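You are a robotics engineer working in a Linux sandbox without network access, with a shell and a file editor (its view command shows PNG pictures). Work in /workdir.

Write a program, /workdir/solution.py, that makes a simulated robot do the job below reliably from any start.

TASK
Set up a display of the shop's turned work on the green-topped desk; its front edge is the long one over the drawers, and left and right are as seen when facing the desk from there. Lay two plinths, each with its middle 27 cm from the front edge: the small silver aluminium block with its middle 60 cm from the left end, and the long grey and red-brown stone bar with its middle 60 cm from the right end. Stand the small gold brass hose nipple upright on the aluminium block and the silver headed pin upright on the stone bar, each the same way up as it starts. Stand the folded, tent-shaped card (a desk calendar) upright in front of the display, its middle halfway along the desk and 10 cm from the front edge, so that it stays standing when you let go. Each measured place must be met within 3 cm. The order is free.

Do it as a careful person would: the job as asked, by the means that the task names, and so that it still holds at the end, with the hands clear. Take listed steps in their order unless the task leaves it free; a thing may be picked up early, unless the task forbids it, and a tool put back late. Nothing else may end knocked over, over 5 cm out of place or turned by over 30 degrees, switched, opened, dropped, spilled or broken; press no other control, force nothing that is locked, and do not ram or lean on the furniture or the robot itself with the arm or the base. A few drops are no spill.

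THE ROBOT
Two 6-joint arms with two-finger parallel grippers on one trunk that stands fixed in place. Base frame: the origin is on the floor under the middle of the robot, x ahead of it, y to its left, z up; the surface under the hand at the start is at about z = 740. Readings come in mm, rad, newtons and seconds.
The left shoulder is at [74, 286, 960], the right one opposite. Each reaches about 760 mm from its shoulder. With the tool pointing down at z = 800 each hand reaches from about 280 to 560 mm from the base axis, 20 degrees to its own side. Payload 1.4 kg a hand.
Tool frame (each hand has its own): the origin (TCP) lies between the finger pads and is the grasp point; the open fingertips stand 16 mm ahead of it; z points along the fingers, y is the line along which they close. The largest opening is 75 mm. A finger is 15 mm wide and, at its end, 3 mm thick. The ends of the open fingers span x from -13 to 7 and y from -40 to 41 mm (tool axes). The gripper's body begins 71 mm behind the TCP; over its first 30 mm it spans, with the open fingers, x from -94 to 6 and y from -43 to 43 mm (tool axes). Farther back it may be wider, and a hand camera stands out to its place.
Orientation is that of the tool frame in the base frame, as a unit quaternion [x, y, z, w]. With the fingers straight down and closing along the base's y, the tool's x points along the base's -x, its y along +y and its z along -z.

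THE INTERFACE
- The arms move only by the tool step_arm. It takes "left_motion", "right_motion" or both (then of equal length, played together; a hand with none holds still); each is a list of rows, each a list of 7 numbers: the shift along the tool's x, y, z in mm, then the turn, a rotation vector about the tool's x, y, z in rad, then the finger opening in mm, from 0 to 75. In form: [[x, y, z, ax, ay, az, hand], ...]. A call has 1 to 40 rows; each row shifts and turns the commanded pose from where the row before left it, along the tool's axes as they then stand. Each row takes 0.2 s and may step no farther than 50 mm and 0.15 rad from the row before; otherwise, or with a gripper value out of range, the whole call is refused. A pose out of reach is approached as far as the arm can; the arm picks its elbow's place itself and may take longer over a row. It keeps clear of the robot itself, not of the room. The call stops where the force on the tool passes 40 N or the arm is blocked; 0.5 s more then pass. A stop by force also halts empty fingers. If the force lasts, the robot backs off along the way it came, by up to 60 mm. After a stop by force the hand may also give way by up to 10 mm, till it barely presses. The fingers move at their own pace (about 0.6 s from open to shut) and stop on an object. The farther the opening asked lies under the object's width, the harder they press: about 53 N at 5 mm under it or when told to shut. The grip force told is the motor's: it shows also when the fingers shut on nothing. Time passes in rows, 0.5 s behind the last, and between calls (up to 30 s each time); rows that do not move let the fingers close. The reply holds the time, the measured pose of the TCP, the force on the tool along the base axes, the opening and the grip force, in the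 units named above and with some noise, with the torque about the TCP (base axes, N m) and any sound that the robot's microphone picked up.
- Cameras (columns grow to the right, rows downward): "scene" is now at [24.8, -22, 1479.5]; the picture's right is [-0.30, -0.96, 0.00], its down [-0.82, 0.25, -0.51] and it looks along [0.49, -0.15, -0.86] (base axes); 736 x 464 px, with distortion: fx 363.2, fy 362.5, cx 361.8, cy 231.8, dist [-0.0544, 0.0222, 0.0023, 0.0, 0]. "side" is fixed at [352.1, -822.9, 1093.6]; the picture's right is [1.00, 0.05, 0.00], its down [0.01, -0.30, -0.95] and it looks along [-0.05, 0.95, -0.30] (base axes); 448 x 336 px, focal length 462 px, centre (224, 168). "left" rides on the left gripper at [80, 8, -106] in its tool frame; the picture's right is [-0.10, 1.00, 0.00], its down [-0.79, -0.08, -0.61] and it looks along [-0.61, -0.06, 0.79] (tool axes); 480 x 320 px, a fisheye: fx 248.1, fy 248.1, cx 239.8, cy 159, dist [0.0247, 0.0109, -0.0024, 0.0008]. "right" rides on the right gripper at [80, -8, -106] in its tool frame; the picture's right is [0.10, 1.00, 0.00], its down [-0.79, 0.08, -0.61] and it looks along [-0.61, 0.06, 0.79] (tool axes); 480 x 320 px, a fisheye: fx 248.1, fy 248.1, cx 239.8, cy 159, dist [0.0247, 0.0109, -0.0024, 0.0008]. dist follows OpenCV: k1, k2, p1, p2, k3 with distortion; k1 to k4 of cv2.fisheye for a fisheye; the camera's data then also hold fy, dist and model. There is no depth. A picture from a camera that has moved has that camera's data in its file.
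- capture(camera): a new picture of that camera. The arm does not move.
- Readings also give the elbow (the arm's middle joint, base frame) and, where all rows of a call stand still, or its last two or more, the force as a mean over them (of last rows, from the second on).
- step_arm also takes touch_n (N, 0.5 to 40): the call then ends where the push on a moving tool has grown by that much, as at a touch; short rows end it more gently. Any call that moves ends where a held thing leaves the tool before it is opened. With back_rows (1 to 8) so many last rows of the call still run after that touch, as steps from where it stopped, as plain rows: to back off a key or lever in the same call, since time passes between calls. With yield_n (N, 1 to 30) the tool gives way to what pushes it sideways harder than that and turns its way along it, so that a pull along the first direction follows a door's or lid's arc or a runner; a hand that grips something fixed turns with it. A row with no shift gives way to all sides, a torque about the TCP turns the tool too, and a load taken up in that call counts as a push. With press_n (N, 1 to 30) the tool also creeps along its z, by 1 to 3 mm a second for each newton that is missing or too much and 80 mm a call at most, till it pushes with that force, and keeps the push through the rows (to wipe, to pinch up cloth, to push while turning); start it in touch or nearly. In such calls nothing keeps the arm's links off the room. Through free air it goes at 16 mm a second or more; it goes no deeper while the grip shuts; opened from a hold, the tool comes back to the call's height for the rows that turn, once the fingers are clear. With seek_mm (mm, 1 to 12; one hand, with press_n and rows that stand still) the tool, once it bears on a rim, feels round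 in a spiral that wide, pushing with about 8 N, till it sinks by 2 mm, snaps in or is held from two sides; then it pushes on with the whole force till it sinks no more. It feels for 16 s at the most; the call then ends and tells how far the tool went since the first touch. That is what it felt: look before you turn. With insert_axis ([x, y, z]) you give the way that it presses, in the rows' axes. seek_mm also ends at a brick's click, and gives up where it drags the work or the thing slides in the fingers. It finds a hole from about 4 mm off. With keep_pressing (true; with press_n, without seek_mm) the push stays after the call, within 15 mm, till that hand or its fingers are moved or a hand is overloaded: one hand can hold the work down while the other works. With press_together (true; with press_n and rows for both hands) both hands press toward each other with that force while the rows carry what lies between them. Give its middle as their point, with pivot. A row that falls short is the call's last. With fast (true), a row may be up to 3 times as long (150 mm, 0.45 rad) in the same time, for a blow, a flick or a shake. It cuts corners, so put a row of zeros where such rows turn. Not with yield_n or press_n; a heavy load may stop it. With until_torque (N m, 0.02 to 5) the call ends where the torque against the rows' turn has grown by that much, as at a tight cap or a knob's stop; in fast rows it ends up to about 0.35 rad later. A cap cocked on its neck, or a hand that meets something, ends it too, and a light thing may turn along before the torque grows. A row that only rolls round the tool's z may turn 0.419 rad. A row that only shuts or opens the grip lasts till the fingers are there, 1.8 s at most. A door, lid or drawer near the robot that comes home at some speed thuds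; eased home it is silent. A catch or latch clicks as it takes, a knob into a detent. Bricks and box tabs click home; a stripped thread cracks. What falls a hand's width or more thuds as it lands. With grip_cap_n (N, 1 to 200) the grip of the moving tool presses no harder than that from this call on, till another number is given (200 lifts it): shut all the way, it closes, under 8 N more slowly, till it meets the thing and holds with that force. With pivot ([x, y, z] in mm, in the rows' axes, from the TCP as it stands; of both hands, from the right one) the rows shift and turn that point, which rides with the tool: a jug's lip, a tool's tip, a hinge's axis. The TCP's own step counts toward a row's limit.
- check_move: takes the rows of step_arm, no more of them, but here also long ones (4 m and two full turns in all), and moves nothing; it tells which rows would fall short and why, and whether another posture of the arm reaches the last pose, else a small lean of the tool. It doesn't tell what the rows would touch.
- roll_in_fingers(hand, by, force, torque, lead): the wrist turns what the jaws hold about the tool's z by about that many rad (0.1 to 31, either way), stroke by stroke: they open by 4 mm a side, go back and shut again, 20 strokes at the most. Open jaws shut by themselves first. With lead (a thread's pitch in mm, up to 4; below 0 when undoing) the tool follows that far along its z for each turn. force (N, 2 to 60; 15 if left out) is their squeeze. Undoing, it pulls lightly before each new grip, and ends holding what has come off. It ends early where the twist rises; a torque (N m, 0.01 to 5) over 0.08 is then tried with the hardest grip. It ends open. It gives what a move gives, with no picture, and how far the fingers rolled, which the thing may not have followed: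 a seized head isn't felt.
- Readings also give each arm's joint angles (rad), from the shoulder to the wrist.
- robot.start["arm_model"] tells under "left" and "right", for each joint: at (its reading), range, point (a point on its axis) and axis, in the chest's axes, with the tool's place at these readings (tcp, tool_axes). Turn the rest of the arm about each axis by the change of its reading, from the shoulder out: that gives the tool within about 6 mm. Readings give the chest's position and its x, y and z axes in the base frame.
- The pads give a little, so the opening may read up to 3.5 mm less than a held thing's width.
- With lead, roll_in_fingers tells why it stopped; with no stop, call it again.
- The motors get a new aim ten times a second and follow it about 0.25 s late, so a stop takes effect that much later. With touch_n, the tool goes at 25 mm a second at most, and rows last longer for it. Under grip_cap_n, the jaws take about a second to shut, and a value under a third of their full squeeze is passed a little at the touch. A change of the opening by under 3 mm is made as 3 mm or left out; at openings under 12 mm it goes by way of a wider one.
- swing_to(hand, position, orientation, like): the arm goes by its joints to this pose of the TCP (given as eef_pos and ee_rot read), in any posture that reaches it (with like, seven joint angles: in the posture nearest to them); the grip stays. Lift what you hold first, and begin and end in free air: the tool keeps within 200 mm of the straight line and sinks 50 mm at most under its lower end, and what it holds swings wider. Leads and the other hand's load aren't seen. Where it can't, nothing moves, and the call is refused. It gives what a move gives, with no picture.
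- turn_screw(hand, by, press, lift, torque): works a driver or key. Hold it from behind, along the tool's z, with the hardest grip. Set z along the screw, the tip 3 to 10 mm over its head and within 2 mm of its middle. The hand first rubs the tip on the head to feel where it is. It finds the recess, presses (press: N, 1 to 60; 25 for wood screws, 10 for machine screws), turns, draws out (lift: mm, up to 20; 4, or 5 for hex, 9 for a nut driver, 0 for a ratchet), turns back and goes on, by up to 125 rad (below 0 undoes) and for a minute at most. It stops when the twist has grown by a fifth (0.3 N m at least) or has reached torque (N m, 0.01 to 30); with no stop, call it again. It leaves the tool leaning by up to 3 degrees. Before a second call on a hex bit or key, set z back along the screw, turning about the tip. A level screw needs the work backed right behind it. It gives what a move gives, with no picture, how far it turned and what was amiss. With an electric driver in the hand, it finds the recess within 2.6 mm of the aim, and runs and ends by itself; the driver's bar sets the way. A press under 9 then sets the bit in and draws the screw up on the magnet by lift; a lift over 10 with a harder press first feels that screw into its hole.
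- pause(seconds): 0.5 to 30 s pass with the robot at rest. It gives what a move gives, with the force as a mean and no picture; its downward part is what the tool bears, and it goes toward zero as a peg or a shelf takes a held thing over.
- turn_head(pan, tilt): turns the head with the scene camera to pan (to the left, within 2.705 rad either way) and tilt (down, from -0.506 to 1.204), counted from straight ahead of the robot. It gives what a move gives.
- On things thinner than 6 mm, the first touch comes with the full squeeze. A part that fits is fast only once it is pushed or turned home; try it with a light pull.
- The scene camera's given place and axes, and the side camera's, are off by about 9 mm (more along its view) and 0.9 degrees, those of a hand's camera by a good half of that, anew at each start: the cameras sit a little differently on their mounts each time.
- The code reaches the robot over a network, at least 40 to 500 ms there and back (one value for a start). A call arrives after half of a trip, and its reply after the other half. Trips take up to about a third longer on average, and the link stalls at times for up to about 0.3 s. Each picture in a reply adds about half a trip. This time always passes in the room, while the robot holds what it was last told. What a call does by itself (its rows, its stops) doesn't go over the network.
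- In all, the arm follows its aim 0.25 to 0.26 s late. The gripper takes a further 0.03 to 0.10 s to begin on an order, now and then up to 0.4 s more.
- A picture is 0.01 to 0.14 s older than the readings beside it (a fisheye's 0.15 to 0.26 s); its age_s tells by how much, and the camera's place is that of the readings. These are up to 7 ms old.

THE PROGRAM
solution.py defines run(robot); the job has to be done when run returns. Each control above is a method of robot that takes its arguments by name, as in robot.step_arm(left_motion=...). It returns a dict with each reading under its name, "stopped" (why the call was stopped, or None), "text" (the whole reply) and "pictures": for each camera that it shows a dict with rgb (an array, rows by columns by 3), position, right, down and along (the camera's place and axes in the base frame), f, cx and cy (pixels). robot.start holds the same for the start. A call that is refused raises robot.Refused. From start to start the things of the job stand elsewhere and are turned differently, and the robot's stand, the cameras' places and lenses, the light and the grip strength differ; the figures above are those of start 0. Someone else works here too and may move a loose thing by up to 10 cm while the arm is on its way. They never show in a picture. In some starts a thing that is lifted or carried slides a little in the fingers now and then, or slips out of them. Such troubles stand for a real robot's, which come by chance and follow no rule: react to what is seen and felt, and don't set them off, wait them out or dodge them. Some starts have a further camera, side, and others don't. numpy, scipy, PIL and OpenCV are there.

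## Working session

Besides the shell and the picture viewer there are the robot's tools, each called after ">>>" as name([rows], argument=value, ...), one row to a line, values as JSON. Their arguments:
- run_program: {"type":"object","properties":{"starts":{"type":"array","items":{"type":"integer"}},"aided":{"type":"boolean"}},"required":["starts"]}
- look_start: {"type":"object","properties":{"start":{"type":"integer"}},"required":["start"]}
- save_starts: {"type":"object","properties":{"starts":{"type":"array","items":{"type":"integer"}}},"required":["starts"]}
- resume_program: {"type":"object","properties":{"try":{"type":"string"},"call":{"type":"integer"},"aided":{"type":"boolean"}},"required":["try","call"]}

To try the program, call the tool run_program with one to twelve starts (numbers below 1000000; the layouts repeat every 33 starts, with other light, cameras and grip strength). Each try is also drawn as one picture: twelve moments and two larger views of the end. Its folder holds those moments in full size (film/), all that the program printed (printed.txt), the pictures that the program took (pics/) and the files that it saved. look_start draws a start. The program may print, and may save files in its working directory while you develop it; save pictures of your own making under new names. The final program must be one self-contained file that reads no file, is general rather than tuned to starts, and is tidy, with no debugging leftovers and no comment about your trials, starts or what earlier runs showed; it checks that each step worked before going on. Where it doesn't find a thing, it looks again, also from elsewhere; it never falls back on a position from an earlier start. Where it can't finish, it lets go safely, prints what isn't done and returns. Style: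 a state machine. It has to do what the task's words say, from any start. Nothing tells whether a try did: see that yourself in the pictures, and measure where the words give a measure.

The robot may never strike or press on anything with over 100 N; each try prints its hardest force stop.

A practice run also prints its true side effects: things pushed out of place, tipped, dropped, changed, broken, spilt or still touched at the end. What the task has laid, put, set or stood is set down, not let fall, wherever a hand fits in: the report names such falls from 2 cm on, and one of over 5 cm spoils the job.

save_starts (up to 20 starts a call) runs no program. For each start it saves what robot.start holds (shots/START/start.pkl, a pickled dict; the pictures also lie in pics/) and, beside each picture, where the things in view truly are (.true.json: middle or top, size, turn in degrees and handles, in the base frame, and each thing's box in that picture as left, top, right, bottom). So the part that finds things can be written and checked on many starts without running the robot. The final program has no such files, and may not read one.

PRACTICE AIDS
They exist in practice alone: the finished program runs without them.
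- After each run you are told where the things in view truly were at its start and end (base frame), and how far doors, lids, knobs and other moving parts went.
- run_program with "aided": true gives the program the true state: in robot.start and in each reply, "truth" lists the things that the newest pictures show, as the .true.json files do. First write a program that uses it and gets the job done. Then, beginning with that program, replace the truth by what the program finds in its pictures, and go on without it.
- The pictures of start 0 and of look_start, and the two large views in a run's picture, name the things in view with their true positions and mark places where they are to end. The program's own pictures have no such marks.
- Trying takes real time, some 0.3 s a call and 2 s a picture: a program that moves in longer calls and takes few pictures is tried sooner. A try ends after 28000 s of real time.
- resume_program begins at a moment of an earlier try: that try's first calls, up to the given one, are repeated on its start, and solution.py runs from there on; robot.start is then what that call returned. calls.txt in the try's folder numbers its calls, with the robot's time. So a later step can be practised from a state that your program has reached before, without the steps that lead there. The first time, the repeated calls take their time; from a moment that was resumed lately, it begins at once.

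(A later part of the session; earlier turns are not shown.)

```bash
cd /workdir && cat src/c_find.py
```

```text
# ---------------------------------------------------------------- finding the things

CREDIBLE, CERTAIN = 0.42, 0.52     # scores of a fit
STONE_TOP = Solid(rectangle(-54, 54, -14, 14, 27), rectangle(-54, 54, -14, 14, 28))    # its even part


def first_hit(bodies, eye, points):
    """How far the rays through the points go to meet one of the bodies, the normal there, and
    the share of its own colour that the body shows there."""
    rays = unit(points - eye)
    depths, normals = map(np.array, zip(*(solid.cast(pose, eye, rays) for solid, pose in bodies)))
    nearest = depths.argmin(0), np.arange(len(rays))
    depth, normal = depths[nearest], normals[nearest]
    wall = np.array([solid.wall for solid, _ in bodies])[nearest[0]]
    met = np.isfinite(depth)
    return depth, normal * met[:, None], np.where(normal[:, Z] > 0.5, 1, wall) * met


def lattice(reach, pace, axes):
    """All offsets up to reach along each of the axes."""
    ticks = np.arange(-round(reach / pace), round(reach / pace) + 1) * pace
    return np.array(list(itertools.product(ticks, repeat=len(axes)))) @ np.array(axes)


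class Evidence:
    """What one view says about the outline of something of a given colour near a place. Bodies
    before it hide the outline; against bodies behind it only a step in brightness counts."""

    def __init__(self, view, colour, place, tolerance, before=(), behind=()):
        self.view = view
        pixel = norm(place - view.eye) / view.focal[0]
        sigma = max(tolerance / pixel, view.fringe / 4)
        self.reach = (1.5 * sigma + 0.5) * pixel
        shown = ~view.silhouette(before, view.fringe // 2)
        plain = ~view.silhouette([] if colour == "gold" else behind)
        self.field = blur(np.dstack([view.cue(colour), view.shade, shown, plain]), sigma)

    @classmethod
    def about(cls, view, thing, others, tolerance):
        distance = norm(thing.xy - view.eye[:2])
        before = [other for other in others if other.rests_on(thing)
                  or norm(other.xy - view.eye[:2]) < distance and not thing.rests_on(other)]
        return cls(view, thing.kind.colour, thing.pose[:3, 3], tolerance,
                   bodies_of(before) + view.screens, bodies_of(others))

    def weigh(self, bodies, offsets):
        """For each offset of the bodies: how well steps in colour and in brightness agree with
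        their edges, from 0 to about 1, and the share of the edges that can be judged."""
        eye = self.view.eye
        points = np.concatenate([apply(pose, solid.edge_points) for solid, pose in bodies])
        along = np.concatenate([solid.edge_directions @ pose[:3, :3].T for solid, pose in bodies])
        across = unit(np.cross(points - eye, along))
        probes = np.concatenate([points, points + 0.4 * across, points - 0.4 * across])
        depth, normal, share = (np.split(a, 3) for a in first_hit(bodies, eye, probes))
        edge = (depth[0] > norm(points - eye) - 0.5) & (norm(normal[1] - normal[2]) > 0.7)
        step = (share[1] - share[2])[edge]

        (a, a_inside), (b, b_inside) = (
            self.view.sample(self.field, (points + side * across)[edge] + offsets[:, None])
            for side in (self.reach, -self.reach))
        shown = a[..., 2] * b[..., 2] * (a_inside & b_inside) + 1e-6
        plain = shown * a[..., 3] * b[..., 3] / (step @ step)
        colour = (plain * (a[..., 0] - b[..., 0])) @ step
        light = (shown * np.minimum(np.abs(a[..., 1] - b[..., 1]) / 0.25, 1)).mean(1)
        return np.array([0.6 * colour + 0.4 * light, 0.6 * plain @ step ** 2 + 0.4 * shown.mean(1)])


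def scores_from(agreement, judged):
    return agreement / np.maximum(judged, max(0.35, 0.8 * judged.max()))


def can_rest(thing, offsets, others):
    """For each offset: whether the thing would be borne there, and be outside all the others."""
    feet = np.r_[thing.xy, thing.floor] + offsets
    borne, free = np.full(len(feet), thing.floor == DESK_Z), True
    for other in others:
        borne |= other.distance(feet - 3 * UP) < 0
        free &= other.distance(feet + 10 * UP) > 6
    return borne & free


def fit(views, guess, others, reach, swing=math.pi):
    """The pose within reach and swing of the guess that the views bear out best."""
    kind = guess.kind
    swing = min(swing, (math.tau if guess.fallen else kind.symmetry) / 2)
    for pace in (max(2.0, kind.size.max() / 30), 0.7):
        evidence = [Evidence.about(view, guess, others, pace / 2) for view in views]
        offsets, turn_pace = lattice(reach, pace, LEVEL), 3 * pace / kind.size.max()
        trials = []
        for yaw in guess.yaw + lattice(swing, turn_pace, [1]):
            thing = replace(guess, yaw=yaw)
            scores = scores_from(*sum(item.weigh(thing.bodies, offsets) for item in evidence))
            if kind.is_turned:
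                scores *= can_rest(thing, offsets, others)
            x, y = thing.xy + offsets[scores.argmax(), :2]
            trials.append(replace(thing, x=x, y=y, score=scores.max()))
        guess = max(trials, key=lambda trial: trial.score)
        reach, swing = 1.5 * pace, min(swing, turn_pace)
    return guess


def slide_seen(view, kind, pose, tool, others):
    """By how much a held thing has slid down between the pads from that pose."""
    limit = apply(pose, kind.corners)[:, Z].max() - tool[Z, 3] + 14
    slides = np.arange(0, max(limit, 1), 1.5)
    offsets = (lattice(3, 1.5, LEVEL) - slides[:, None, None] * UP).reshape(-1, 3)
    evidence = Evidence(view, kind.colour, tool[:3, 3], 0.8, behind=view.screens + bodies_of(others))
    agreement, _ = evidence.weigh([(solid, pose) for solid in kind.solids], offsets)
    return -offsets[(agreement - 0.06 * (offsets[:, Z] < 0)).argmax(), Z]


def likely_places(views, kind, desk, others, count=16):
    """Where the desk shows patches of the kind's colour and size, the most distinct first."""
    points, size = desk.grid.points + UP * kind.size[Z] / 2, kind.size.mean()
    free = {view: view.silhouette(desk.bodies) & view.beside(others) for view in views}
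    covered = from_above(views, lambda view: view.foreign * free[view], points) > 0.45
    width = (np.median(kind.size) + 32) / desk.grid.cell
    bulky = cv2.dilate(cv2.erode(covered.astype(np.uint8), disc(width)), disc(width + 6))
    patches = from_above(views, lambda view: view.cue(kind.colour) * free[view], points)
    blobs = blur(patches * (1 - bulky), size / 4 / desk.grid.cell)
    blobs -= ndimage.grey_opening(blobs, int(2 * size / desk.grid.cell))
    if kind.is_turned:
        blobs /= 1 + 20 * blur(covered, width / 2)
    blobs[desk.margin(points) < 12] = 0
    for _ in range(count):
        best = points[np.unravel_index(blobs.argmax(), blobs.shape)]
        yield best[:2].astype(float)
        blobs[norm(points - best) < 1.5 * kind.search_reach] = 0


def unexplained(view, thing, others):
    """The pixels that show neither the desk nor one of the other things, and may be this one."""
    if thing.kind.colour == "gold":
        return view.cue("gold") > 0.2
    pixels = (view.foreign > 0.4) & view.beside(others)
    for stone in (other for other in others if other.kind is STONE):
        top = view.silhouette([(STONE_TOP, stone.pose)]) & view.beside(set(others) - {stone})
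        if top.any():
            pixels |= top & (np.abs(blur(view.shade, 0.7) - np.median(view.shade[top])) > 0.1)
    return pixels


def distinctness(views, thing, desk, others):
    """1 if something new fills the thing's outline and the desk is bare round it, less if not."""
    area, filled, amiss = 1.0, 0.0, 0.0
    for view in views:
        within = view.silhouette(thing.bodies) & view.beside([])
        around = view.silhouette(thing.bodies, 5 * view.fringe // 2) & view.beside(others + [thing])
        area += within.sum()
        filled += (within & unexplained(view, thing, others)).sum()
        amiss += np.where(view.silhouette(desk.bodies), 1, 0.3)[around & (view.foreign > 0.5)].sum()
        if all(solid.wall == 1 for solid in thing.kind.solids):
            amiss += (view.foreign[within] < 0.2).sum()
    return min(5 * filled / area, 1) / (1 + 3 * amiss / area)


def recognise(views, guess, desk, others):
    """The best fit near the guess. A turned part may stand or lie, on the desk or on a plinth;
    any other way than the guessed one has to fit clearly better."""
    reach = guess.kind.search_reach
    first = fit(views, guess, others, reach)
    if norm(first.xy - guess.xy) > 0.8 * reach:
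        first = fit(views, first, others, reach)
    fits = [first]
    if guess.kind.is_turned:
        floors = [DESK_Z] + [other.top for other in others if other.kind in (BLOCK, STONE)
                             and other.distance(first.corners).min() < reach]
        fits += [fit(views, replace(first, floor=floor, fallen=fallen), others, reach + abs(floor - first.floor))
                 for floor in floors for fallen in (False, True)
                 if (floor, fallen) != (first.floor, first.fallen)]
    fits = [replace(thing, score=thing.score * distinctness(views, thing, desk, others)) for thing in fits]
    return max(fits, key=lambda thing: thing.score * (1.08 if thing is fits[0] else 1 - 0.07 * thing.fallen))


def find(views, kind, desk, others):
    """The best sighting of the kind, on its plinth or anywhere on the desk."""
    guesses = [Thing(kind, *other.xy, floor=other.top) for other in others if other.kind is kind.plinth]
    guesses += [Thing(kind, *xy) for xy in likely_places(views, kind, desk, others)]
    found = []
    for guess in guesses:
        found.append(recognise(views, guess, desk, others))
        if found[-1].score > CERTAIN:
            break
    return max(found, key=lambda thing: thing.score)


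def is_gone(view, thing, others):
    """Whether the view shows the thing's place well, and bare desk there instead of the thing."""
    evidence = Evidence.about(view, thing, others, 1.0)
    agreement, judged = evidence.weigh(thing.bodies, lattice(8, 2, LEVEL))
    if not view.sharp_at(thing.pose[:3, 3], 2.5) or judged.mean() < 0.6:
        return False
    within = view.silhouette(thing.bodies) & view.beside([])
    bare = (within & (view.foreign < 0.3)).sum() / (within.sum() + 1)
    return bare > (agreement / judged).max() + 0.1
```

```bash
cd /workdir && cat src/d_arm.py src/e_plan.py | head -c 29500
```

```text
# ---------------------------------------------------------------- the arms

JOINT_LOW = np.array([-2.583, -1.536, 0.035, -1.536, 0.035, -2.059])
JOINT_HIGH = np.array([3.019, 2.059, 3.054, 1.536, 3.107, 2.059])
PARKED = np.array([-1.57, -0.02, 1.85, 1.32, 1.57, 0.0])    # folded, out of the head's sight
DRAG = np.array([0.004, 0.013, 0.005, 0.006, 0.005, 0.005])  # by which friction holds joints back

# A finger in the tool's frame, with its pad in the plane y = 0: roughly, and its tip exactly.
FINGER = Solid(rectangle(-3, 7, 0, 3.5, 16), rectangle(-70, 7, 0, 28, -50))
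FINGERTIP = Solid(rectangle(1.5, 5, 0, 3, 16), rectangle(-6, 6, 0, 3.9, 11),
                  rectangle(-20, 5, 0, 8.4, -8), spacing=1.5)
PALM = Solid(rectangle(-94, 6, -65, 65, -100), rectangle(-94, 6, -65, 65, -55))


def fingers(solid, tool, opening):
    outward = shift(np.multiply.outer(opening, [0, 0.5, 0]))
    return [(solid, tool @ np.diag([1, side, 1, 1]) @ outward) for side in (1, -1)]


class Linkage:
    """The geometry of one arm; sign is 1 for the left one and -1 for the right one."""

    SHOULDER, UPPER_ARM, FOREARM, WRIST, HAND = 20, 264, (245, 0, 60), 74, (44, 0, 166.3)

    def __init__(self, sign):
        self.sign, self.base = sign, np.array([60.0, 300.0 * sign, 960.0])

    def frames(self, joints):
        """The poses of the forearm's far end, of the wrist and of the tool."""
        q, sign, right = np.moveaxis(joints, -1, 0), self.sign, math.pi / 2
        shoulder = shift(self.base) @ turn(Z, -sign * q[0]) @ shift([self.SHOULDER, 0, 0])
        elbow = shoulder @ turn(Y, q[1]) @ shift([0, 0, self.UPPER_ARM])
        forearm = elbow @ turn(Y, q[2] - right) @ shift(self.FOREARM)
        wrist = forearm @ turn(Y, q[3]) @ shift([self.WRIST, 0, 0])
        flange = wrist @ turn(Z, sign * (q[4] - right)) @ turn(X, -sign * q[5])
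        return forearm, wrist, flange @ turn(Y, right) @ shift(self.HAND)

    def tool(self, joints):
        return self.frames(joints)[2]

    def solve(self, poses):
        """The joint angles for tool poses, and by how many mm the poses are within reach."""
        wrist = poses[..., :3, 3] - poses[..., :3, :3] @ self.HAND - self.base
        heading = np.arctan2(wrist[..., Y], wrist[..., X])
        hand = turn(Z, -heading) @ poses @ turn(Y, -math.pi / 2)
        pitch = np.arctan2(-hand[..., Z, X], hand[..., X, X])
        yaw = np.arcsin(np.clip(hand[..., Y, X], -1, 1))
        roll = np.arctan2(-hand[..., Y, Z], hand[..., Y, Y])

        out = norm(wrist[..., :2]) - self.SHOULDER - self.WRIST * np.cos(pitch)
        up = wrist[..., Z] + self.WRIST * np.sin(pitch)
        span, a, b = np.hypot(out, up), self.UPPER_ARM, norm(self.FOREARM)
        bend = np.arccos(np.clip((span ** 2 - a * a - b * b) / (2 * a * b), -1, 0.99))
        shoulder = np.arctan2(out, up) - np.arctan2(b * np.sin(bend), a + b * np.cos(bend))
        elbow = bend + math.atan2(self.FOREARM[Z], self.FOREARM[X])
        joints = np.stack([-self.sign * heading, shoulder, elbow, pitch - shoulder - elbow + math.pi / 2,
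                           math.pi / 2 + self.sign * yaw, -self.sign * roll], -1)
        room = np.minimum(joints - JOINT_LOW, JOINT_HIGH - joints).min(-1)
        return joints, np.minimum(a + b - span, 100 * (room - 0.03))

    def reachable(self, poses):
        """The poses, tilted outward where that is needed to reach them."""
        for _ in range(2):
            joints, slack = self.solve(poses)
            pivot = shift(poses[..., :3, 3]) @ turn(Z, -self.sign * joints[..., 0])
            poses = pivot @ turn(Y, np.clip((slack - 10) / 200, -0.2, 0)) @ np.linalg.solve(pivot, poses)
        return poses

    def backed_off(self, poses, distance):
        return self.reachable(shift(distance * unit(UP - poses[..., :3, Z])) @ poses)

    def sweep(self, postures, pace):
        """The postures with others between them, so that the tool steps by at most pace mm."""
        path = [postures[0]]
        for start, end in zip(postures, postures[1:]):
            steps = np.diff(self.tool(np.linspace(start, end, 9)), axis=0)[:, :3]
            shifts, turns = norm(steps[..., 3]), norm(norm(steps[..., :3])) / math.sqrt(2)
            count = int(8 * max(shifts.max() / pace, turns.max() / 0.13)) + 1
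            path.extend(np.linspace(start, end, count + 1)[1:])


def folded(joints):
    """The arm drawn in, with the same heading."""
    return np.r_[joints[0], PARKED[1:]]


class Arm:
    """One arm with its camera. Poses are true ones: the readings are corrected by offsets of
    the joints, which are fitted to the pictures that could be located on the desk."""

    def __init__(self, robot, side):
        self.robot, self.side = robot, side
        self.linkage = Linkage(1 if side == "left" else -1)
        self.offsets = np.zeros(9)      # of the six joints and of the arm's base
        self.sightings = []             # joint readings, each with the camera's true pose
        self.told_mount = self.mount = None
        self.tip_scores = []
        self.drag = np.array([-DRAG, DRAG])
        self.read(robot.start)
        self.aim, self.asked_opening = self.joints, 75

    def read(self, reply):
        self.joints = np.delete(reply[f"{self.side}_joint angles"], 2)
        self.opening = reply[f"{self.side}_opening"]
        if reply.get("stopped"):
            self.aim = self.joints
            raise Setback(f"the {self.side} arm stopped: {reply['stopped']}")

    def pose_at(self, joints, offsets):
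        return shift(offsets[6:]) @ self.linkage.tool(joints + offsets[:6])

    @property
    def pose(self):
        return self.pose_at(self.joints, self.offsets)

    def joints_for(self, poses):
        return self.linkage.solve(shift(-self.offsets[6:]) @ np.array(poses))[0] - self.offsets[:6]

    def command(self, aims, **options):
        """Aim the joints at each of these postures in turn."""
        aims = np.clip(aims, JOINT_LOW + 0.01, JOINT_HIGH - 0.01)
        poses = self.linkage.tool(self.linkage.sweep([self.aim, *aims], 48))
        rows = [[*step_between(a, b).tolist(), float(self.asked_opening)] for a, b in zip(poses, poses[1:])]
        for first in range(0, len(rows), 40):
            self.read(self.robot.step_arm(**{f"{self.side}_motion": rows[first:first + 40]}, **options))
        self.aim = aims[-1]

    def drive(self, postures, pace=40, free=True):
        """Go through the postures by at most pace mm in a row. Each joint is aimed ahead by as
        much as friction holds it back, which is learnt from the moves through free air."""
        path = self.linkage.sweep([self.joints, *postures], pace)
        leads = [np.clip(self.aim - self.joints, *self.drag)]
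        for step in np.diff(path, axis=0):
            leads.append(np.clip(leads[-1] + 5 * step, *self.drag))
        self.command((path + leads)[1:])
        sliding = free & (leads[-1] == self.drag) & (np.abs(self.joints - path[0]) > 0.01)
        usual = np.array([-DRAG, DRAG])
        lag = np.clip(self.aim - self.joints, usual - DRAG, usual + DRAG)
        self.drag = self.drag + 0.4 * sliding * (lag - self.drag)

    def go_to(self, pose, pace=15, free=True):
        self.drive(self.joints_for(straight(self.pose, pose, pace)), free=free)

    def settle(self, pose, tolerance):
        """Bring the pads to their place in the pose, sparing the shoulder, which sticks most."""
        ease = np.array([1, 0.15, 1, 1.3, 0.7, 0.1])
        for _ in range(3):
            pads = self.pose_at(self.joints + 1e-3 * np.eye(7, 6) * ease, self.offsets)[:, :3] @ [*PADS, 1]
            error = pose[:3] @ [*PADS, 1] - pads[6]
            if norm(error) < tolerance:
                return
            step = np.linalg.lstsq((pads[:6] - pads[6]).T, error, rcond=None)[0] * 1e-3 * ease
            self.drive([self.joints + step if np.abs(step).max() < 0.04 else self.joints_for(pose)])

    def lower(self, gap):
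        """Sink, by the expected gap and on, until something bears the load."""
        for depth in (max(gap, 0) + 10, 15, 15, 15):
            pose = shift(-depth * UP) @ self.pose
            self.go_to(pose, pace=5, free=False)
            if self.pose[Z, 3] - pose[Z, 3] > 5:
                return
        raise Setback("nothing bears the load")

    def set_fingers(self, opening, squeeze=200):
        """Open or shut the fingers until they stand still, with the arm relaxed where it is."""
        self.command([self.joints + self.drag.mean(0)])
        self.asked_opening = opening
        for _ in range(6):
            before = self.opening
            self.command(3 * [self.aim], grip_cap_n=squeeze)
            if abs(self.opening - opening) < 2 or abs(self.opening - before) < 1:
                return

    def park(self, via=()):
        self.drive([*via, folded([self.joints, *via][-1]), PARKED])

    def unpark(self, opening):
        """Rows count from the commanded pose, which a stop may have shifted: set it afresh."""
        pose = self.linkage.tool(PARKED)
        self.read(self.robot.swing_to(
            hand=self.side, position=pose[:3, 3].tolist(), like=np.insert(PARKED, 2, 0).tolist(),
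            orientation=Rotation.from_matrix(pose[:3, :3]).as_quat().tolist()))
        self.aim, self.asked_opening = PARKED, opening

    def look(self, speckles):
        """A view from the hand, placed as well as possible. It refines the arm's offsets."""
        view = View(self.robot.capture(camera=self.side)["pictures"][self.side])
        if self.mount is None:
            self.told_mount = self.mount = np.linalg.solve(self.linkage.tool(self.joints), view.told)
        if self.asked_opening > 30:
            self.fit_mount(view)
        view.pose = self.pose @ self.mount
        view.located = speckles.locate(view)
        if view.located:
            self.sightings.append((self.joints, view.pose))
            self.fit_offsets()
        tool = view.pose @ np.linalg.inv(self.mount)
        view.screens = fingers(FINGER, tool, self.opening) + [(PALM, tool)]
        return view

    def fit_mount(self, view):
        """Find from the fingertips in the picture where the camera sits on the hand."""
        view.pose = self.told_mount
        shifts = lattice(8, 1, (view.pose[:3, :3] * [1, 1, 2.2]).T)
        evidence = Evidence(view, "grey", np.zeros(3), 0.5)
        self.tip_scores.append(evidence.weigh(fingers(FINGERTIP, np.eye(4), self.opening), shifts)[0])
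        weights = np.exp(np.mean(self.tip_scores, axis=0) / 0.012 - (norm(shifts) / 9) ** 2)
        self.mount = shift(-np.average(shifts, axis=0, weights=weights)) @ self.told_mount

    def fit_offsets(self):
        """Sightings count the more the nearer their posture is to the present one."""
        joints, cameras = map(np.array, zip(*self.sightings[-16:]))
        seen = cameras @ np.linalg.inv(self.mount)
        weights = 1 / (0.6 + 2 * norm(joints - self.joints))
        weights[-1] *= 2
        spread = np.array([0.04] * 6 + [3.0] * 3)
        marks = np.r_[np.zeros((1, 3)), 100 * np.eye(3), -100 * np.eye(3)]

        def misfit(scaled):
            gaps = apply(self.pose_at(joints, scaled * spread), marks) - apply(seen, marks)
            return np.r_[scaled, (gaps * weights[:, None, None] / 2.5).ravel()]

        self.offsets = least_squares(misfit, self.offsets / spread, loss="soft_l1", f_scale=2).x * spread


# ---------------------------------------------------------------- free space

BENCH = np.array([-110.0, -480.0, 0.0]), np.array([160.0, 480.0, 850.0])    # under the arms
HEAD = np.array([25.0, 0.0, 1480.0])

# Spheres (x, y, z, radius) round a finger's pad plane and round the hand, in the tool's frame.
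FINGER_SPHERES = np.array([
    [2, 1.5, 13, 3], [2, 2, 5, 4], [-7, 2, 5, 4], [2, 3, -5, 5], [-14, 3, -5, 5], [0, 6, -18, 8],
    [-13, 6, -18, 8], [-26, 6, -18, 8], [-4, 10, -35, 12], [-24, 10, -35, 12], [-44, 10, -35, 12],
    [-8, 14, -55, 17], [-40, 14, -55, 17], [-75, 14, -55, 17]])
HAND_SPHERES = np.array(
    [[x, y, -85, 22] for x in (-10, -44, -78) for y in (-26, 0, 26)]
    + [[-44, 0, z, 36] for z in (-120, -155, -190)]
    + [[87, 0, -116, 24], [55, 0, -110, 14], [22, 0, -105, 14]], float)


class Clutter:
    """Whatever else stands on the desk: the space that no view shows to be empty, over or near
    the places where the top is covered by something unknown, up to three times their width."""

    grid = Grid((150, -850), (1050, 850), 8)
    heights = np.arange(0, 400, 8, dtype=np.float32)

    def __init__(self, views, desk, things):
        ground = self.grid.points
        voxels = ground.reshape(-1, 1, 3) + np.outer(self.heights, UP).astype(np.float32)
        empty = unknown = False
        for view in views:
            bare = cv2.morphologyEx((view.foreign < 0.5).astype(np.uint8), cv2.MORPH_OPEN, disc(5))
            bare &= view.silhouette(desk.bodies) & view.beside([])
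            seen = view.sample(np.dstack([bare, view.beside(things)]), voxels, cv2.INTER_NEAREST)[0] > 0
            seen = seen.reshape(*self.grid.shape, -1, 2)
            empty, unknown = empty | seen[..., 0], unknown | seen[..., 1]
        columns = np.logical_and.accumulate(~empty, axis=2)
        covered = ndimage.binary_opening((columns & unknown).any(2) & (desk.margin(ground) > 20))
        labels, count = ndimage.label(covered)
        radii = ndimage.maximum(ndimage.distance_transform_edt(covered), labels, np.arange(count + 1))
        columns &= self.heights < 6 * self.grid.cell * radii[labels, None]
        columns[-1, 0, -1] = True
        overhangs = (cv2.dilate(columns.astype(np.uint8), disc(7)) > 0) & ~empty
        apart = np.all([thing.distance(ground) > 15 for thing in things], axis=0)[..., None]
        firm, doubtful = (ndimage.distance_transform_edt(~(filled & apart)) for filled in (columns, overhangs))
        self.field = (np.minimum(firm, (firm + doubtful) / 2 + 0.5) - 0.5) * self.grid.cell

    def distance(self, points):
        cells = (points - [*self.grid.low, DESK_Z]) / self.grid.cell
        return ndimage.map_coordinates(self.field, np.moveaxis(cells, -1, 0), order=1, mode="nearest")


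@dataclass(frozen=True)
class Scene:
    desk: Desk
    clutter: Clutter
    things: dict
    failures: list      # tool poses of the grips that have ended in a setback

    def without(self, kind):
        return replace(self, things={k: thing for k, thing in self.things.items() if k is not kind})

    def including(self, thing):
        return replace(self, things={**self.things, thing.kind: thing})

    def others(self, kind):
        return list(self.without(kind).things.values())

    def distance(self, points, limit=70):
        """How far the points are from all but the desk's top; exact up to the limit."""
        result = np.minimum(self.clutter.distance(points), box_distance(points, *BENCH))
        for thing in self.things.values():
            low, high = thing.corners.min(0) - limit, thing.corners.max(0) + limit
            near = ((low < points) & (points < high)).all(-1)
            result[near] = np.minimum(result[near], thing.distance(points[near]))
        return result

    def clearance(self, linkage, joints, opening):
        """The room round hand and forearm in each posture; none where they touch the desk."""
        forearm, wrist, tool = linkage.frames(joints)
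        parts = [(tool, HAND_SPHERES), (wrist, np.array([[0, 0, 48, 40]])),
                 (forearm, np.array([[x, 0, 0, 45] for x in (0, -60, -120)]))]
        parts += [(pose, spheres) for spheres, pose in fingers(FINGER_SPHERES, tool, opening)]
        centres = np.concatenate([apply(pose, spheres[:, :3]) for pose, spheres in parts], axis=-2)
        radii = np.concatenate([spheres[:, 3] for _, spheres in parts])
        aloft = (centres[..., Z] - radii > DESK_Z + 1).all(-1)
        return (self.distance(centres) - radii).min(-1) * aloft

    def target(self, kind):
        """Where the task wants the middle of a thing."""
        if kind.is_turned:
            return self.things[kind.plinth].xy if self.is_done(kind.plinth) else self.target(kind.plinth)
        length = self.desk.length
        return self.desk.place(*{BLOCK: (270, length - 600), STONE: (270, 600), CALENDAR: (100, length / 2)}[kind])

    def is_done(self, kind):
        thing = self.things.get(kind)
        if thing is None or thing.fallen:
            return False
        if kind.is_turned:
            return self.is_done(kind.plinth) and thing.rests_on(self.things[kind.plinth], margin=9)
        return norm(thing.xy - self.target(kind)) < 22


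# ---------------------------------------------------------------- planning

HOVER = 70                      # from a grip to the pose from which the hand comes down to it
CROWDED = 130                   # within which a thing may be in the way of the hand
YAWS = np.radians(np.arange(0, 360, 15))


def risk(room):
    """The cost of having only so many mm to spare."""
    return np.where(room < 3, np.inf, (np.maximum(20 - room, 0) / 8) ** 2)


@dataclass(frozen=True)
class Grip:
    arm: Arm
    pose: np.ndarray    # of the tool, in the frame of the thing
    width: float
    opening: float
    cost: float


def grips_for(kind, arm):
    spins = YAWS if kind.is_turned else np.arange(2 * len(kind.widths)) * math.pi / len(kind.widths)
    slides = (0, -20, 20) if kind.size[X] > 100 else (0,)
    cants = (0, -9, 9) if kind is CALENDAR else (0,)
    leans = (0, 12, 24, 36, 46, -15, -30, -42)
    grips = []
    for (spin, width), slide, cant, lean, gap in itertools.product(
            zip(spins, itertools.cycle(kind.widths)), slides, cants, leans, (26, 14)):
        pose = (shift([slide, 0, kind.hold_height]) @ turn(Z, spin) @ turn(X, math.radians(cant))
                @ turn(Y, math.radians(180 - lean)) @ shift(-PADS))
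        cost = ((lean - 5) / 40) ** 2 + abs(slide) / 40 + abs(cant) / 9 + width / 30 + (26 - gap) / 10
        grips.append(Grip(arm, pose, width, width + gap, cost))
    return grips


def posture_costs(scene, linkage, poses, openings):
    """The cost of having the tool at each pose; infinite where it cannot be."""
    joints, slack = linkage.solve(poses)
    costs = risk(1.5 * slack) + 0.05 * joints[..., 5] ** 2 + 0.3 * (joints[..., 4] - math.pi / 2) ** 2
    able = np.isfinite(costs)
    if able.any():
        costs[able] += risk(scene.clearance(linkage, joints[able], np.broadcast_to(openings, able.shape)[able]))
    return costs


def grip_costs(scene, things, grips):
    """For each thing and each grip of one arm, the cost of the worst pose on the way down."""
    linkage, openings = grips[0].arm.linkage, np.array([grip.opening for grip in grips])
    holds = np.array([grip.pose for grip in grips])
    costs = []
    for thing in things:
        poses = thing.pose @ holds
        worst = posture_costs(scene, linkage, poses, openings)
        able = np.isfinite(worst)
        for distance in (HOVER / 3, HOVER):
            above = posture_costs(scene, linkage, linkage.backed_off(poses[able], distance), openings[able])
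            worst[able] = np.maximum(worst[able], above - 1)
        costs.append(worst)
    return np.array(costs) + [grip.cost / 2 for grip in grips]


def final_rests(scene, kind):
    """The ways in which a thing may end, each with its cost. Square to the desk looks best."""
    floor = scene.things[kind.plinth].top if kind.is_turned else DESK_Z
    nudges = [(0, 0)] if kind.is_turned else [(0, 0), (-8, 0), (8, 0), (0, -8), (0, 8)]
    askew = {BLOCK: 0.5, STONE: 2.5, CALENDAR: 8}.get(kind, 0)
    return [(Thing(kind, *(scene.target(kind) + nudge), scene.desk.yaw + yaw, floor=floor),
             askew * abs(math.cos(yaw)) + norm(np.array(nudge)) / 10) for nudge in nudges for yaw in YAWS]


def spare_rests(scene, thing, keep_off=(), count=8):
    """Roomy places in the head's sight, clear of the display, where the thing can wait."""
    spots = Grid((260, -400), (580, 400), 20).points.reshape(-1, 3).astype(float)
    room = np.minimum(scene.distance(spots + 10 * UP, limit=200), scene.desk.margin(spots) + 10)
    for kind in (BLOCK, STONE):
        room = np.minimum(room, norm(spots[:, :2] - scene.target(kind)) - kind.size[X] / 2)
    for place in keep_off:
        room = np.minimum(room, norm(spots - place) - CROWDED + 40)
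    sight = scene.distance(spots + np.linspace(0.04, 0.2, 5)[:, None, None] * (HEAD - spots)).min(0)
    spots = spots[(room > norm(thing.kind.size[:2]) / 2 + 45) & (sight > 20), :2]
    rests = []
    for _ in range(count):
        if len(spots):
            spot = spots[norm(spots - thing.xy).argmin()]
            spots = spots[norm(spots - spot) > 100]
            rests += [Thing(thing.kind, *spot, yaw, fallen) for fallen in {False, thing.fallen} for yaw in YAWS[::2]]
    return rests


def way_in(scene, linkage, hover, opening):
    """The pose above the hover pose by which the folded arm best gets there, or None."""
    inward = unit((linkage.base - hover[:3, 3]) * [1, 1, 0])
    ways = []
    for rise, back in itertools.product((max(940 - hover[Z, 3], 30), 30), (0, 60, 130)):
        above = linkage.reachable(shift(rise * UP + back * inward) @ hover)
        descent = linkage.solve(np.array([above, *straight(above, hover, 20)]))[0]
        room = scene.clearance(linkage, linkage.sweep([folded(descent[0]), *descent], 25), opening)
        ways.append((risk(room).max() + risk(np.maximum(room / 2.5, 3)).sum() + (back - 3 * rise) / 100, above))
    cost, above = min(ways, key=lambda way: way[0])
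    return above if np.isfinite(cost) else None


def way_aside(scene, corners):
    """The least shift that brings a held thing with these corners over free desk."""
    shifts = lattice(100, 10, LEVEL)
    feet = (corners * [1, 1, 0] + (DESK_Z + 5) * UP) + shifts[:, None]
    room = np.minimum(scene.distance(feet), scene.desk.margin(feet)).min(1)
    return shifts[(norm(shifts) + 5 * np.maximum(18 - room, 0)).argmin()]


def lookouts(scene, linkage):
    """Postures high over the desk, with a free way from the folded arm, to look down from."""
    for heading, roll in itertools.product((-0.15, 0.3, 0.75), (-1.5, 1.5)):
        for reach in ((0.75, 0.85, 1.4), (0.4, 1.3, 1.4), (0.15, 1.6, 1.4)):
            posture = np.array([heading, *reach, math.pi / 2, roll])
            if scene.clearance(linkage, linkage.sweep([folded(posture), posture], 25), 75).min() > 35:
                yield posture
                break


def carry_path(scene, kind, grip, start, end):
    """Poses of a held thing from above its start to above its end, as low as the things
    between allow, or None. Each station of the path gets its best height and detour."""
    shares, lifts, detours = np.linspace(0, 1, 25), np.arange(16.0, 170, 10), np.arange(-180.0, 181, 20)
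    across = unit(np.cross(UP, end[:3, 3] - start[:3, 3]))
    stations = np.array([start @ motion(step_between(start, end) * share) for share in shares])
    stations[:, Z, 3] += DESK_Z - apply(stations, kind.corners)[..., Z].min(1)
    offsets = lifts[:, None, None] * UP + detours[:, None] * across
    outline = np.concatenate([kind.corners[::3 if kind.is_turned else 1], kind.solids[0].edge_points[::5]])

    totals = []
    total = np.where(detours == 0, 0.0, np.inf) + np.zeros((len(lifts), 1))
    for index, station in enumerate(stations):
        if index:
            total = ndimage.grey_erosion(total, structure=-np.tile([0.1, 0, 0.1], (5, 1)), mode="nearest")
        poses = shift(offsets) @ station
        total = (total + posture_costs(scene, grip.arm.linkage, poses @ grip.pose, grip.width)
                 + risk(scene.distance(apply(poses, outline)).min(-1)) + (lifts[:, None] / 50) ** 2
                 + np.maximum(40 - scene.desk.margin(poses[..., :3, 3]), 0) / 10)
        totals.append(total)

    allowed, chosen = (detours == 0) & (lifts[:, None] > 0), []
    for total in reversed(totals):
        bends = 0.1 * (detours != chosen[-1] @ across) if chosen else 0
        i, j = np.unravel_index(np.where(allowed, total + bends, np.inf).argmin(), total.shape)
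        if not (allowed[i, j] and np.isfinite(total[i, j])):
            return None
        chosen.append(offsets[i, j])
        allowed = (abs(lifts - lifts[i]) < 25)[:, None] & (abs(detours - detours[j]) < 25)
    return shift(chosen[::-1]) @ stations


@dataclass(frozen=True)
class Move:
    thing: Thing
    rest: Thing
    grip: Grip
    path: np.ndarray
    cost: float


def plan_move(scene, arms, kind, rests, relay=False):
    """The next move that brings a thing toward one of the rests, or None. With relay, it may
    be put down on the way to be gripped afresh."""
    thing, scene = scene.things[kind], scene.without(kind)
    if not rests or any(other.rests_on(thing) for other in scene.things.values()):
        return None
    grip_sets = [grips_for(kind, arm) for arm in arms]
    stops = spare_rests(scene, thing) if relay else []
    places = [thing] + [rest for rest, _ in rests] + stops
    costs = np.hstack([grip_costs(scene, places, grips) for grips in grip_sets])
    to_go = np.array([np.inf] + [cost for _, cost in rests] + [np.inf] * len(stops))
    for _ in range(2 * relay):
        onward = (costs + (costs + to_go[:, None]).min(0)).min(1) + 4
        to_go[1:] = np.minimum(to_go, onward)[1:]
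    grips = sum(grip_sets, [])
    for failure in scene.failures:
        gaps = (thing.pose @ [grip.pose for grip in grips] - failure) / [0.6, 0.6, 0.6, 60]
        costs[0] += 2 * np.exp(-(gaps ** 2).sum((1, 2)))
    turns = np.array([1 - math.cos(place.yaw - thing.yaw) for place in places])
    totals = costs[0] + costs + (to_go + 0.3 * turns)[:, None]

    for _ in range(12):
        i, j = np.unravel_index(totals.argmin(), totals.shape)
        if np.isinf(totals[i, j]):
            break
        rest, grip, linkage = places[i], grips[j], grips[j].arm.linkage
        ways = [way_in(scene.including(end), linkage, linkage.backed_off(end.pose @ grip.pose, HOVER),
                       grip.opening) for end in (thing, rest)]
        path = carry_path(scene, kind, grip, thing.pose, rest.pose)
        if all(way is not None for way in (*ways, path)):
            return Move(thing, rest, grip, path, totals[i, j])
        totals[i, j] = np.inf
        totals[:, j] += 0.5
    return None


def plan_progress(scene, arms, kind, relay):
    """The next move toward the thing's place in the display, or None. A toppled part is stood
    up even if its plinth is not ready."""
    thing = scene.things[kind]
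    if not kind.is_turned or scene.is_done(kind.plinth):
        return plan_move(scene, arms, kind, final_rests(scene, kind), relay)
    if thing.fallen:
        rests = [(rest, 0) for rest in spare_rests(scene.without(kind), thing) if not rest.fallen]
        return plan_move(scene, arms, kind, rests, relay)
    return None


def plan_room(scene, arms, kind):
    """A move that takes away another thing which keeps this one from being moved, or None."""
    ends = np.array([[*xy, DESK_Z + 10] for xy in (scene.things[kind].xy, scene.target(kind))])
    for other in sorted(scene.others(kind), key=lambda other: other.distance(ends).min()):
        if other.distance(ends).min() < CROWDED and (
                not scene.is_done(other.kind) or plan_progress(scene.without(other.kind), arms, kind, True)):
            rests = [(rest, 3 * rest.fallen) for rest in spare_rests(scene.without(other.kind), other, ends)]
            move = plan_move(scene, arms, other.kind, rests)
            if move:
                return move
    return None
```

```bash
cd /workdir && cat src/f_job.py; echo ------; cat exp/devtail.py; echo -----; cat tmp/sum.sh; tail -5 solution.py
```

```text
# ---------------------------------------------------------------- the job

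class State(Enum):
    MAP = auto()
    SURVEY = auto()
    SEARCH = auto()
    PLAN = auto()
    APPROACH = auto()
    GRASP = auto()
    CARRY = auto()
    SET_DOWN = auto()
    WITHDRAW = auto()
    RECOVER = auto()
    FINISHED = auto()


HEAD_POSES = ((0.6, 0.9), (-0.6, 0.9), (0.0, 0.72), (0.0, 1.05))    # pan, tilt
LARGEST_FIRST = (CALENDAR, STONE, BLOCK, NIPPLE, PIN)
MOST_MOVES = 24
MOST_SETBACKS = 16


class Job:
    """The state machine. Each state is a method that returns the next state; a step that fails
    its check raises a Setback, which leads to RECOVER."""

    def __init__(self, robot):
        self.robot = robot
        self.arms = [Arm(robot, side) for side in ("left", "right")]
        self.speckles = self.desk = self.scene = self.move = None
        self.head_views, self.parting_view, self.searched = [], None, False
        self.hints = {}         # where each kind was last seen or left
        self.held = None        # the tool's pose in the frame of the thing that it holds
        self.order, self.failures = list(KINDS), []
        self.moves = self.setbacks = 0

    def run(self):
        state = State.MAP
        while state is not State.FINISHED:
            try:
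                state = getattr(self, state.name.lower())()
            except (Setback, self.robot.Refused) as setback:
                print(f"{state.name}: {setback}")
                self.setbacks += 1
                state = State.RECOVER if self.setbacks < MOST_SETBACKS + 3 else State.FINISHED
        undone = [kind.name for kind in KINDS if not (self.scene and self.scene.is_done(kind))]
        print("Not seen in its place: " + ", ".join(undone) if undone else "The display is set up.")

    # ---- states

    def map(self):
        """Fold the arms out of sight, then map and measure the desk."""
        for self.arm in self.arms:
            self.arm.park()
        views = self.look_round(HEAD_POSES)
        self.speckles = SpeckleMap(views)
        self.desk = Desk(views)
        return State.SURVEY

    def survey(self):
        """Find every thing with the head camera."""
        self.head_views, things = self.look_round(HEAD_POSES[2:]), {}
        for view in self.head_views:
            view.pose = view.told @ self.speckles.mount
        for kind in LARGEST_FIRST:
            thing = self.spot(kind, list(things.values()))
            if thing:
                things[kind] = thing
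        self.take_stock(things, self.head_views)
        self.parting_view, self.move, self.searched = None, None, False
        return State.PLAN if len(things) == len(KINDS) else State.SEARCH

    def search(self):
        """Look down from the hands, for hidden things and for a better idea of the free space."""
        views, things = [], dict(self.scene.things)
        for self.arm in self.arms:
            self.arm.unpark(75)
            for posture in lookouts(self.scene, self.arm.linkage):
                self.arm.drive([folded(self.arm.joints), folded(posture), posture])
                views.append(self.arm.look(self.speckles))
            self.arm.park()
        views = [view for view in views if view.located]
        for kind in (kind for kind in LARGEST_FIRST if kind not in things):
            found = [find(some, kind, self.desk, list(things.values()))
                     for some in [self.head_views] + [[view] for view in views]]
            best = max(found, key=lambda thing: thing.score)
            if best.score > CREDIBLE:
                things[kind] = best
        self.take_stock(things, self.head_views + views)
        self.searched = True
        return State.PLAN

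    def plan(self):
        """Choose the next move, unless all is done or nothing more can be done."""
        due = [kind for kind in self.order if kind in self.scene.things and not self.scene.is_done(kind)]
        if not due or self.moves >= MOST_MOVES or self.setbacks >= MOST_SETBACKS:
            return State.FINISHED
        self.move = self.best_move(due)
        if self.move is None:
            return State.FINISHED if self.searched else State.SEARCH
        self.arm, self.moves = self.move.grip.arm, self.moves + 1
        return State.APPROACH

    def approach(self):
        """Bring the open fingers round the thing in stages, with a look after each."""
        arm, thing, grip = self.arm, self.move.thing, self.move.grip
        hover = arm.linkage.backed_off(thing.pose @ grip.pose, HOVER)
        above = arm.joints_for(way_in(self.scene, arm.linkage, hover, grip.opening))
        arm.unpark(grip.opening)
        arm.drive([folded(above), above])
        views = [self.head_views[-1], self.look(self.scene)]

        arm.go_to(hover, pace=25)
        views.append(self.look(self.scene))
        thing = self.see_again(thing, views)
        arm.go_to(thing.pose @ grip.pose, pace=12)
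        views.append(arm.look(self.speckles))
        thing = self.see_again(thing, views)
        arm.settle(thing.pose @ grip.pose, 2)
        if norm(step_between(arm.pose, thing.pose @ grip.pose)[:3]) > 7:
            raise Setback(f"the fingers did not get round the {thing.kind.name}")
        self.move = replace(self.move, thing=thing)
        return State.GRASP

    def grasp(self):
        """Shut the fingers; their gap must be the thing's width."""
        self.arm.set_fingers(0, self.move.thing.kind.squeeze)
        self.check_width()
        self.held = self.move.grip.pose
        return State.CARRY

    def carry(self):
        """Take the thing low over the desk to above its place, and watch it on the way."""
        arm, thing, path = self.arm, self.move.thing, self.move.path
        lifted = shift((path[0, Z, 3] - thing.pose[Z, 3]) * UP) @ thing.pose
        stages = np.digitize(norm(path[1:, :2, 3] - path[-1, :2, 3]), (50, 200))
        for leg in [lifted[None], *np.split(path[1:], np.flatnonzero(np.diff(stages)) + 1)]:
            arm.drive(arm.joints_for(leg @ self.held), pace=16)
            arm.settle(leg[-1] @ self.held, 5)
            self.check_width()
            self.follow_slide(self.look(self.scene.without(thing.kind)))
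            arm.settle(leg[-1] @ self.held, 6)
        return State.SET_DOWN

    def set_down(self):
        """Lower the thing until it stands, then let go."""
        arm, rest, grip = self.arm, self.move.rest, self.move.grip
        pose = rest.pose @ self.held
        gap = min(arm.pose[Z, 3] - pose[Z, 3], 20)
        if gap == 20:
            arm.go_to(shift(gap * UP) @ pose)
        arm.settle(shift(gap * UP) @ pose, 3)
        arm.lower(gap)
        if not (rest.pose @ grip.pose)[Z, 3] - 12 < arm.pose[Z, 3] < pose[Z, 3] + 12:
            self.follow_slide(arm.look(self.speckles))
            if abs(arm.pose[Z, 3] - (rest.pose @ self.held)[Z, 3]) > 12:
                raise Setback(f"the {rest.kind.name} came to rest at the wrong height")
        arm.set_fingers(grip.opening)
        self.hints[rest.kind], self.held = rest, None
        return State.WITHDRAW

    def withdraw(self):
        """Back away, take a parting look and fold the arm."""
        arm = self.arm
        if arm.pose[Z, 3] < 920:
            arm.go_to(arm.linkage.backed_off(arm.pose, HOVER))
        if arm.asked_opening == 0:
            arm.set_fingers(40)
        view = arm.look(self.speckles)
        self.parting_view = view if view.located and self.move else None
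        above = way_in(replace(self.scene, things=self.scene.things | self.hints), arm.linkage, arm.pose, arm.opening)
        arm.park([arm.joints_for(arm.linkage.backed_off(arm.pose, 60) if above is None else above)])
        return State.SURVEY

    def recover(self):
        """Put down whatever is still in the fingers, on the nearest free spot of the desk."""
        if self.scene is None:
            return State.MAP
        if self.move:
            self.failures.append(self.move.thing.pose @ self.move.grip.pose)
        arm, held, self.held = self.arm, self.held, None
        if held is not None:
            kind, pose = self.move.thing.kind, arm.pose @ np.linalg.inv(held)
            if self.is_gripping():
                corners = apply(pose, kind.corners)
                arm.go_to(shift(way_aside(self.scene.without(kind), corners)) @ arm.pose, pace=10)
                arm.lower(corners[:, Z].min() - DESK_Z)
            self.hints[kind] = dropped(kind, arm.pose @ np.linalg.inv(held))
        if arm.asked_opening == 0 and arm.opening > 5:
            arm.set_fingers(min(max(self.move.grip.opening, arm.opening + 10), 75))
        return State.WITHDRAW

    # ---- what the states share

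    def look_round(self, head_poses):
        """Views from the head. After a setback it looks from a little elsewhere."""
        views = []
        for pan, tilt in head_poses:
            self.robot.turn_head(pan=pan + 0.08 * math.sin(2 * self.setbacks), tilt=tilt)
            views.append(View(self.robot.capture(camera="scene")["pictures"]["scene"]))
        return views

    def spot(self, kind, others):
        """Where the head sees the thing, or None. A credible sighting will do only where the
        thing is expected. The thing handled last is judged with the hand's parting view of it."""
        hint, trials = self.hints.get(kind), [(self.head_views, CREDIBLE)]
        if self.parting_view and kind is self.move.thing.kind:
            trials.insert(0, ([self.head_views[-1], self.parting_view], CERTAIN))
        for views, least in trials if hint else ():
            borne = [other for other in self.hints.values() if other.rests_on(hint)]
            thing = recognise(views, hint, self.desk, others + borne)
            if thing.score > least:
                return thing
        thing = find(self.head_views, kind, self.desk, others)
        return thing if thing.score > CERTAIN else None

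    def take_stock(self, things, views):
        self.hints.update(things)
        self.scene = Scene(self.desk, Clutter(views, self.desk, things.values()), things, self.failures)

    def best_move(self, due):
        """An easy move if there is one, else a harder one or a relay, else one that makes room."""
        for relay, limit in ((False, 7), (True, np.inf if self.searched else 14)):
            moves = [plan_progress(self.scene, self.arms, kind, relay) for kind in due]
            moves = [move for move in moves if move and move.cost < limit]
            if moves:
                return min(moves, key=lambda move: move.cost + self.order.index(move.thing.kind) ** 2 / 4)
        for kind in due:
            move = self.searched and plan_room(self.scene, self.arms, kind)
            if move:
                self.order.sort(key=lambda other: (other is move.thing.kind) - (other is kind))
                return move
        return None

    def look(self, scene):
        """A view from the hand, in which no thing of the scene may have left its place."""
        view = self.arm.look(self.speckles)
        behind_load = copy.copy(view)
        if self.held is not None:
            pose = self.arm.pose @ np.linalg.inv(self.held)
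            behind_load.screens = view.screens + [(solid, pose) for solid in self.move.thing.kind.solids]
        for kind, thing in scene.things.items():
            if view.located and is_gone(behind_load, thing, scene.others(kind)):
                raise Setback(f"the {kind.name} is not where it was")
        return view

    def see_again(self, thing, views):
        """The thing as the newest views place it. The very newest must still show it there."""
        others = self.scene.others(thing.kind)
        swing = 0 if thing.kind.is_turned and not thing.fallen else 0.25
        seen = fit(views[-1:], thing, others, 10, swing)
        if seen.score < 0.33:
            del self.hints[thing.kind]
            raise Setback(f"the {thing.kind.name} is not where it was")
        return fit([view for view in views if view.located][-3:], thing, others, 8, swing / 2)

    def is_gripping(self):
        return abs(self.arm.opening - self.move.grip.width) < 7.5

    def check_width(self):
        if not self.is_gripping():
            raise Setback(f"the fingers are {self.arm.opening:.0f} mm apart on the {self.move.thing.kind.name}")

    def follow_slide(self, view):
        """Take note of how far the held thing has slid in the fingers."""
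        kind, tool = self.move.thing.kind, view.pose @ np.linalg.inv(self.arm.mount)
        pose = tool @ np.linalg.inv(self.held)
        slide = slide_seen(view, kind, pose, tool, self.scene.others(kind))
        self.held = np.linalg.solve(shift(-slide * UP) @ pose, tool)


def run(robot):
    Job(robot).run()
------


import pickle as _pickle, time as _time, traceback as _tb
_TN = {BLOCK:'aluminium block',STONE:'oil stone',NIPPLE:'hose nipple',PIN:'headed pin',CALENDAR:'desk calendar'}
np.set_printoptions(precision=1, suppress=True, linewidth=200)
def _log(*a): print(*a, file=open('log.txt', 'a'))
class _Spy:
    def __init__(s, robot):
        s._r = robot; s.start = robot.start; s.Refused = robot.Refused; s.log = []; s.T = {}; s.r = robot.start; s.tag = ''; s.drives = []; s.upd(robot.start)
    def upd(s, r):
        for t in r.get('truth') or []:
            o = s.T.get(t['name'])
            if o and 'centre' in t and t['name'] not in ('ring binder','pen','pencil') and (norm(np.subtract(o['centre'], t['centre'])) > 1.5 or abs(o.get('tilt',0)-t.get('tilt',0)) > 1):
                _log('      TRUE', t['name'], t['centre'], 'yaw', t.get('yaw'), 'tilt', t.get('tilt'), t.get('foot_top_z'))
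            s.T[t['name']] = t
        if 'time' in r: s.r = {k: v for k, v in r.items() if k not in ('pictures', 'truth')}
        for l in r.get('text', '').split('\n'):
            if any(w in l for w in ('sound', 'hear', 'thud', 'short')): _log('      TEXT', l)
        if r.get('stopped'): _log('      STOPPED', r['stopped'])
        return r
    def __getattr__(s, name):
        def call(**kw):
            r = s.upd(getattr(s._r, name)(**kw))
            if name == 'capture': s.log.append(dict(cam=kw['camera'], tag=s.tag, pic=r['pictures'][kw['camera']], r=s.r, T=dict(s.T)))
            return r
        return call
def run(robot):
    spy = _Spy(robot); job = Job(spy); t0 = _time.time()
    def wrap(owner, name, after=None, before=None):
        f = owner[name] if isinstance(owner, dict) else getattr(owner, name)
        def g(*a, **k):
            if before: before(*a, **k)
            r = f(*a, **k)
            if after: after(r, *a, **k)
            return r
        owner.__setitem__(name, g) if isinstance(owner, dict) else setattr(owner, name, g)
    def brief(t):
        if t is None: return 'None'
        c = spy.T.get(_TN[t.kind], {}).get('centre')
        return f"{t.kind.name.split()[-1]} {t.xy.round()} yaw{np.degrees(t.yaw):.0f}{' FALLEN' * t.fallen}{' up' * int(t.floor > DESK_Z)} s{t.score:.2f}" + (f" err{(t.xy - c[:2]).round(1)}" if c else '')
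    for st in State:
        if st is not State.FINISHED:
            def b(st=st): spy.tag = st.name.lower(); _log(st.name, f"t={spy.r['time']:.0f} real={_time.time()-t0:.0f}")
            wrap(job, st.name.lower(), before=b)
    def planned(r):
        if r is State.APPROACH:
            m = job.move; P = m.thing.pose @ m.grip.pose
            _log('  MOVE', brief(m.thing), '->', m.rest.xy.round(), f"yaw{np.degrees(m.rest.yaw):.0f}{' FALLEN' * m.rest.fallen} {m.grip.arm.side} lean{np.degrees(np.arcsin(-P[2,0])):.0f} op{m.grip.opening} cost{m.cost:.1f}")
    wrap(job, 'plan', planned)
    for n in ('survey', 'search'): wrap(job, n, lambda r: _log('  STOCK', ' | '.join(brief(job.scene.things.get(k)) for k in KINDS)))
    def fitted(r, views, *a, **k):
        if spy.tag not in ('map', 'survey', 'search'): _log('    fit', len(views), brief(r))
    wrap(globals(), 'fit', fitted)
    wrap(globals(), 'slide_seen', lambda r, *a: r and _log('    SLIDE', r))
    for arm in job.arms:
        def looked(v, *a, arm=arm):
            spy.log[-1].update(pose=v.pose, located=v.located, tool=arm.pose, mount=arm.mount, held=job.held, kind=job.move and job.move.thing.kind.name)
            x = ''
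            if job.move and _TN[job.move.thing.kind] in spy.T and (job.held is not None):
                k = job.move.thing.kind; c = np.array(spy.T[_TN[k]]['centre'])
                x = f"held err(world) {(c - (arm.pose @ np.linalg.inv(job.held) @ [0, 0, k.size[Z] / 2, 1])[:3]).round(1)}"
            _log('    look', len(spy.log) - 1, 'ok' if v.located else 'NOT LOCATED', arm.pose[:3, 3].round(), 'op', arm.opening, 'mount', (arm.mount - arm.told_mount)[:3, 3].round(1), x)
        wrap(arm, 'look', looked)
        def driven(r, *a, arm=arm, **k):
            spy.drives.append((arm.side, spy.tag, arm.aim, arm.joints))
            _log('        drive', arm.pose[:3, 3].round(1), 'lag', (arm.linkage.tool(arm.joints) - arm.linkage.tool(arm.aim))[:3, 3].round(1), 'F', spy.r[arm.side + '_contact_force'], 'op', arm.opening)
        wrap(arm, 'command', driven)
        wrap(arm, 'drive', lambda r, P, *a, arm=arm, **k: _log('        drive miss', (arm.linkage.tool(arm.joints) - arm.linkage.tool(np.array(P[-1])))[:3, 3].round(1)))
    if globals().get('_LAY'):
        todo = [(NIPPLE, 0), (NIPPLE, 1), (PIN, 0), (PIN, 1)]; real = job.best_move
        rng = np.random.default_rng(int(abs(robot.start['left_eef_pos'][1]) * 10))
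        def fake(due):
            while todo:
                k, st = todo.pop(0); t = job.scene.things[k]
                for _ in range(4):
                    yaws = YAWS if st == 0 else [rng.uniform(0, 6.28)]
                    rests = [(replace(t, fallen=True, yaw=y), 0) for y in yaws] + [(replace(r, fallen=True, yaw=y), 2) for r in spare_rests(job.scene.without(k), replace(t, fallen=False), count=4)[::12] for y in yaws]
                    m = plan_move(job.scene, job.arms, k, rests)
                    if m: _log('  MOVE (staged)'); job.moves -= 1; return m
            return real(due)
        job.best_move = fake
    _init = Setback.__init__
    Setback.__init__ = lambda s, *a: (_init(s, *a), _log('  SETBACK', *a))[0]
    try: job.run()
    except Exception: _log(_tb.format_exc()); print('CRASH')
    finally: _pickle.dump(spy.log, open('log.pkl', 'wb')); _pickle.dump(spy.drives, open('drives.pkl', 'wb'))
-----
#!/bin/bash
for d in "$@"; do echo "== $d $(grep real= $d/log.txt | tail -1)"; grep -E "MOVE|SLIDE|SETBACK|SEARCH|STOPPED|TEXT|Error|NOT LOC" $d/log.txt | cut -c1-170; done
    Setback.__init__ = lambda s, *a: (_init(s, *a), _log('  SETBACK', *a))[0]
    try: job.run()
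    except Exception: _log(_tb.format_exc()); print('CRASH')
    finally: _pickle.dump(spy.log, open('log.pkl', 'wb')); _pickle.dump(spy.drives, open('drives.pkl', 'wb'))
_LAY = True
```

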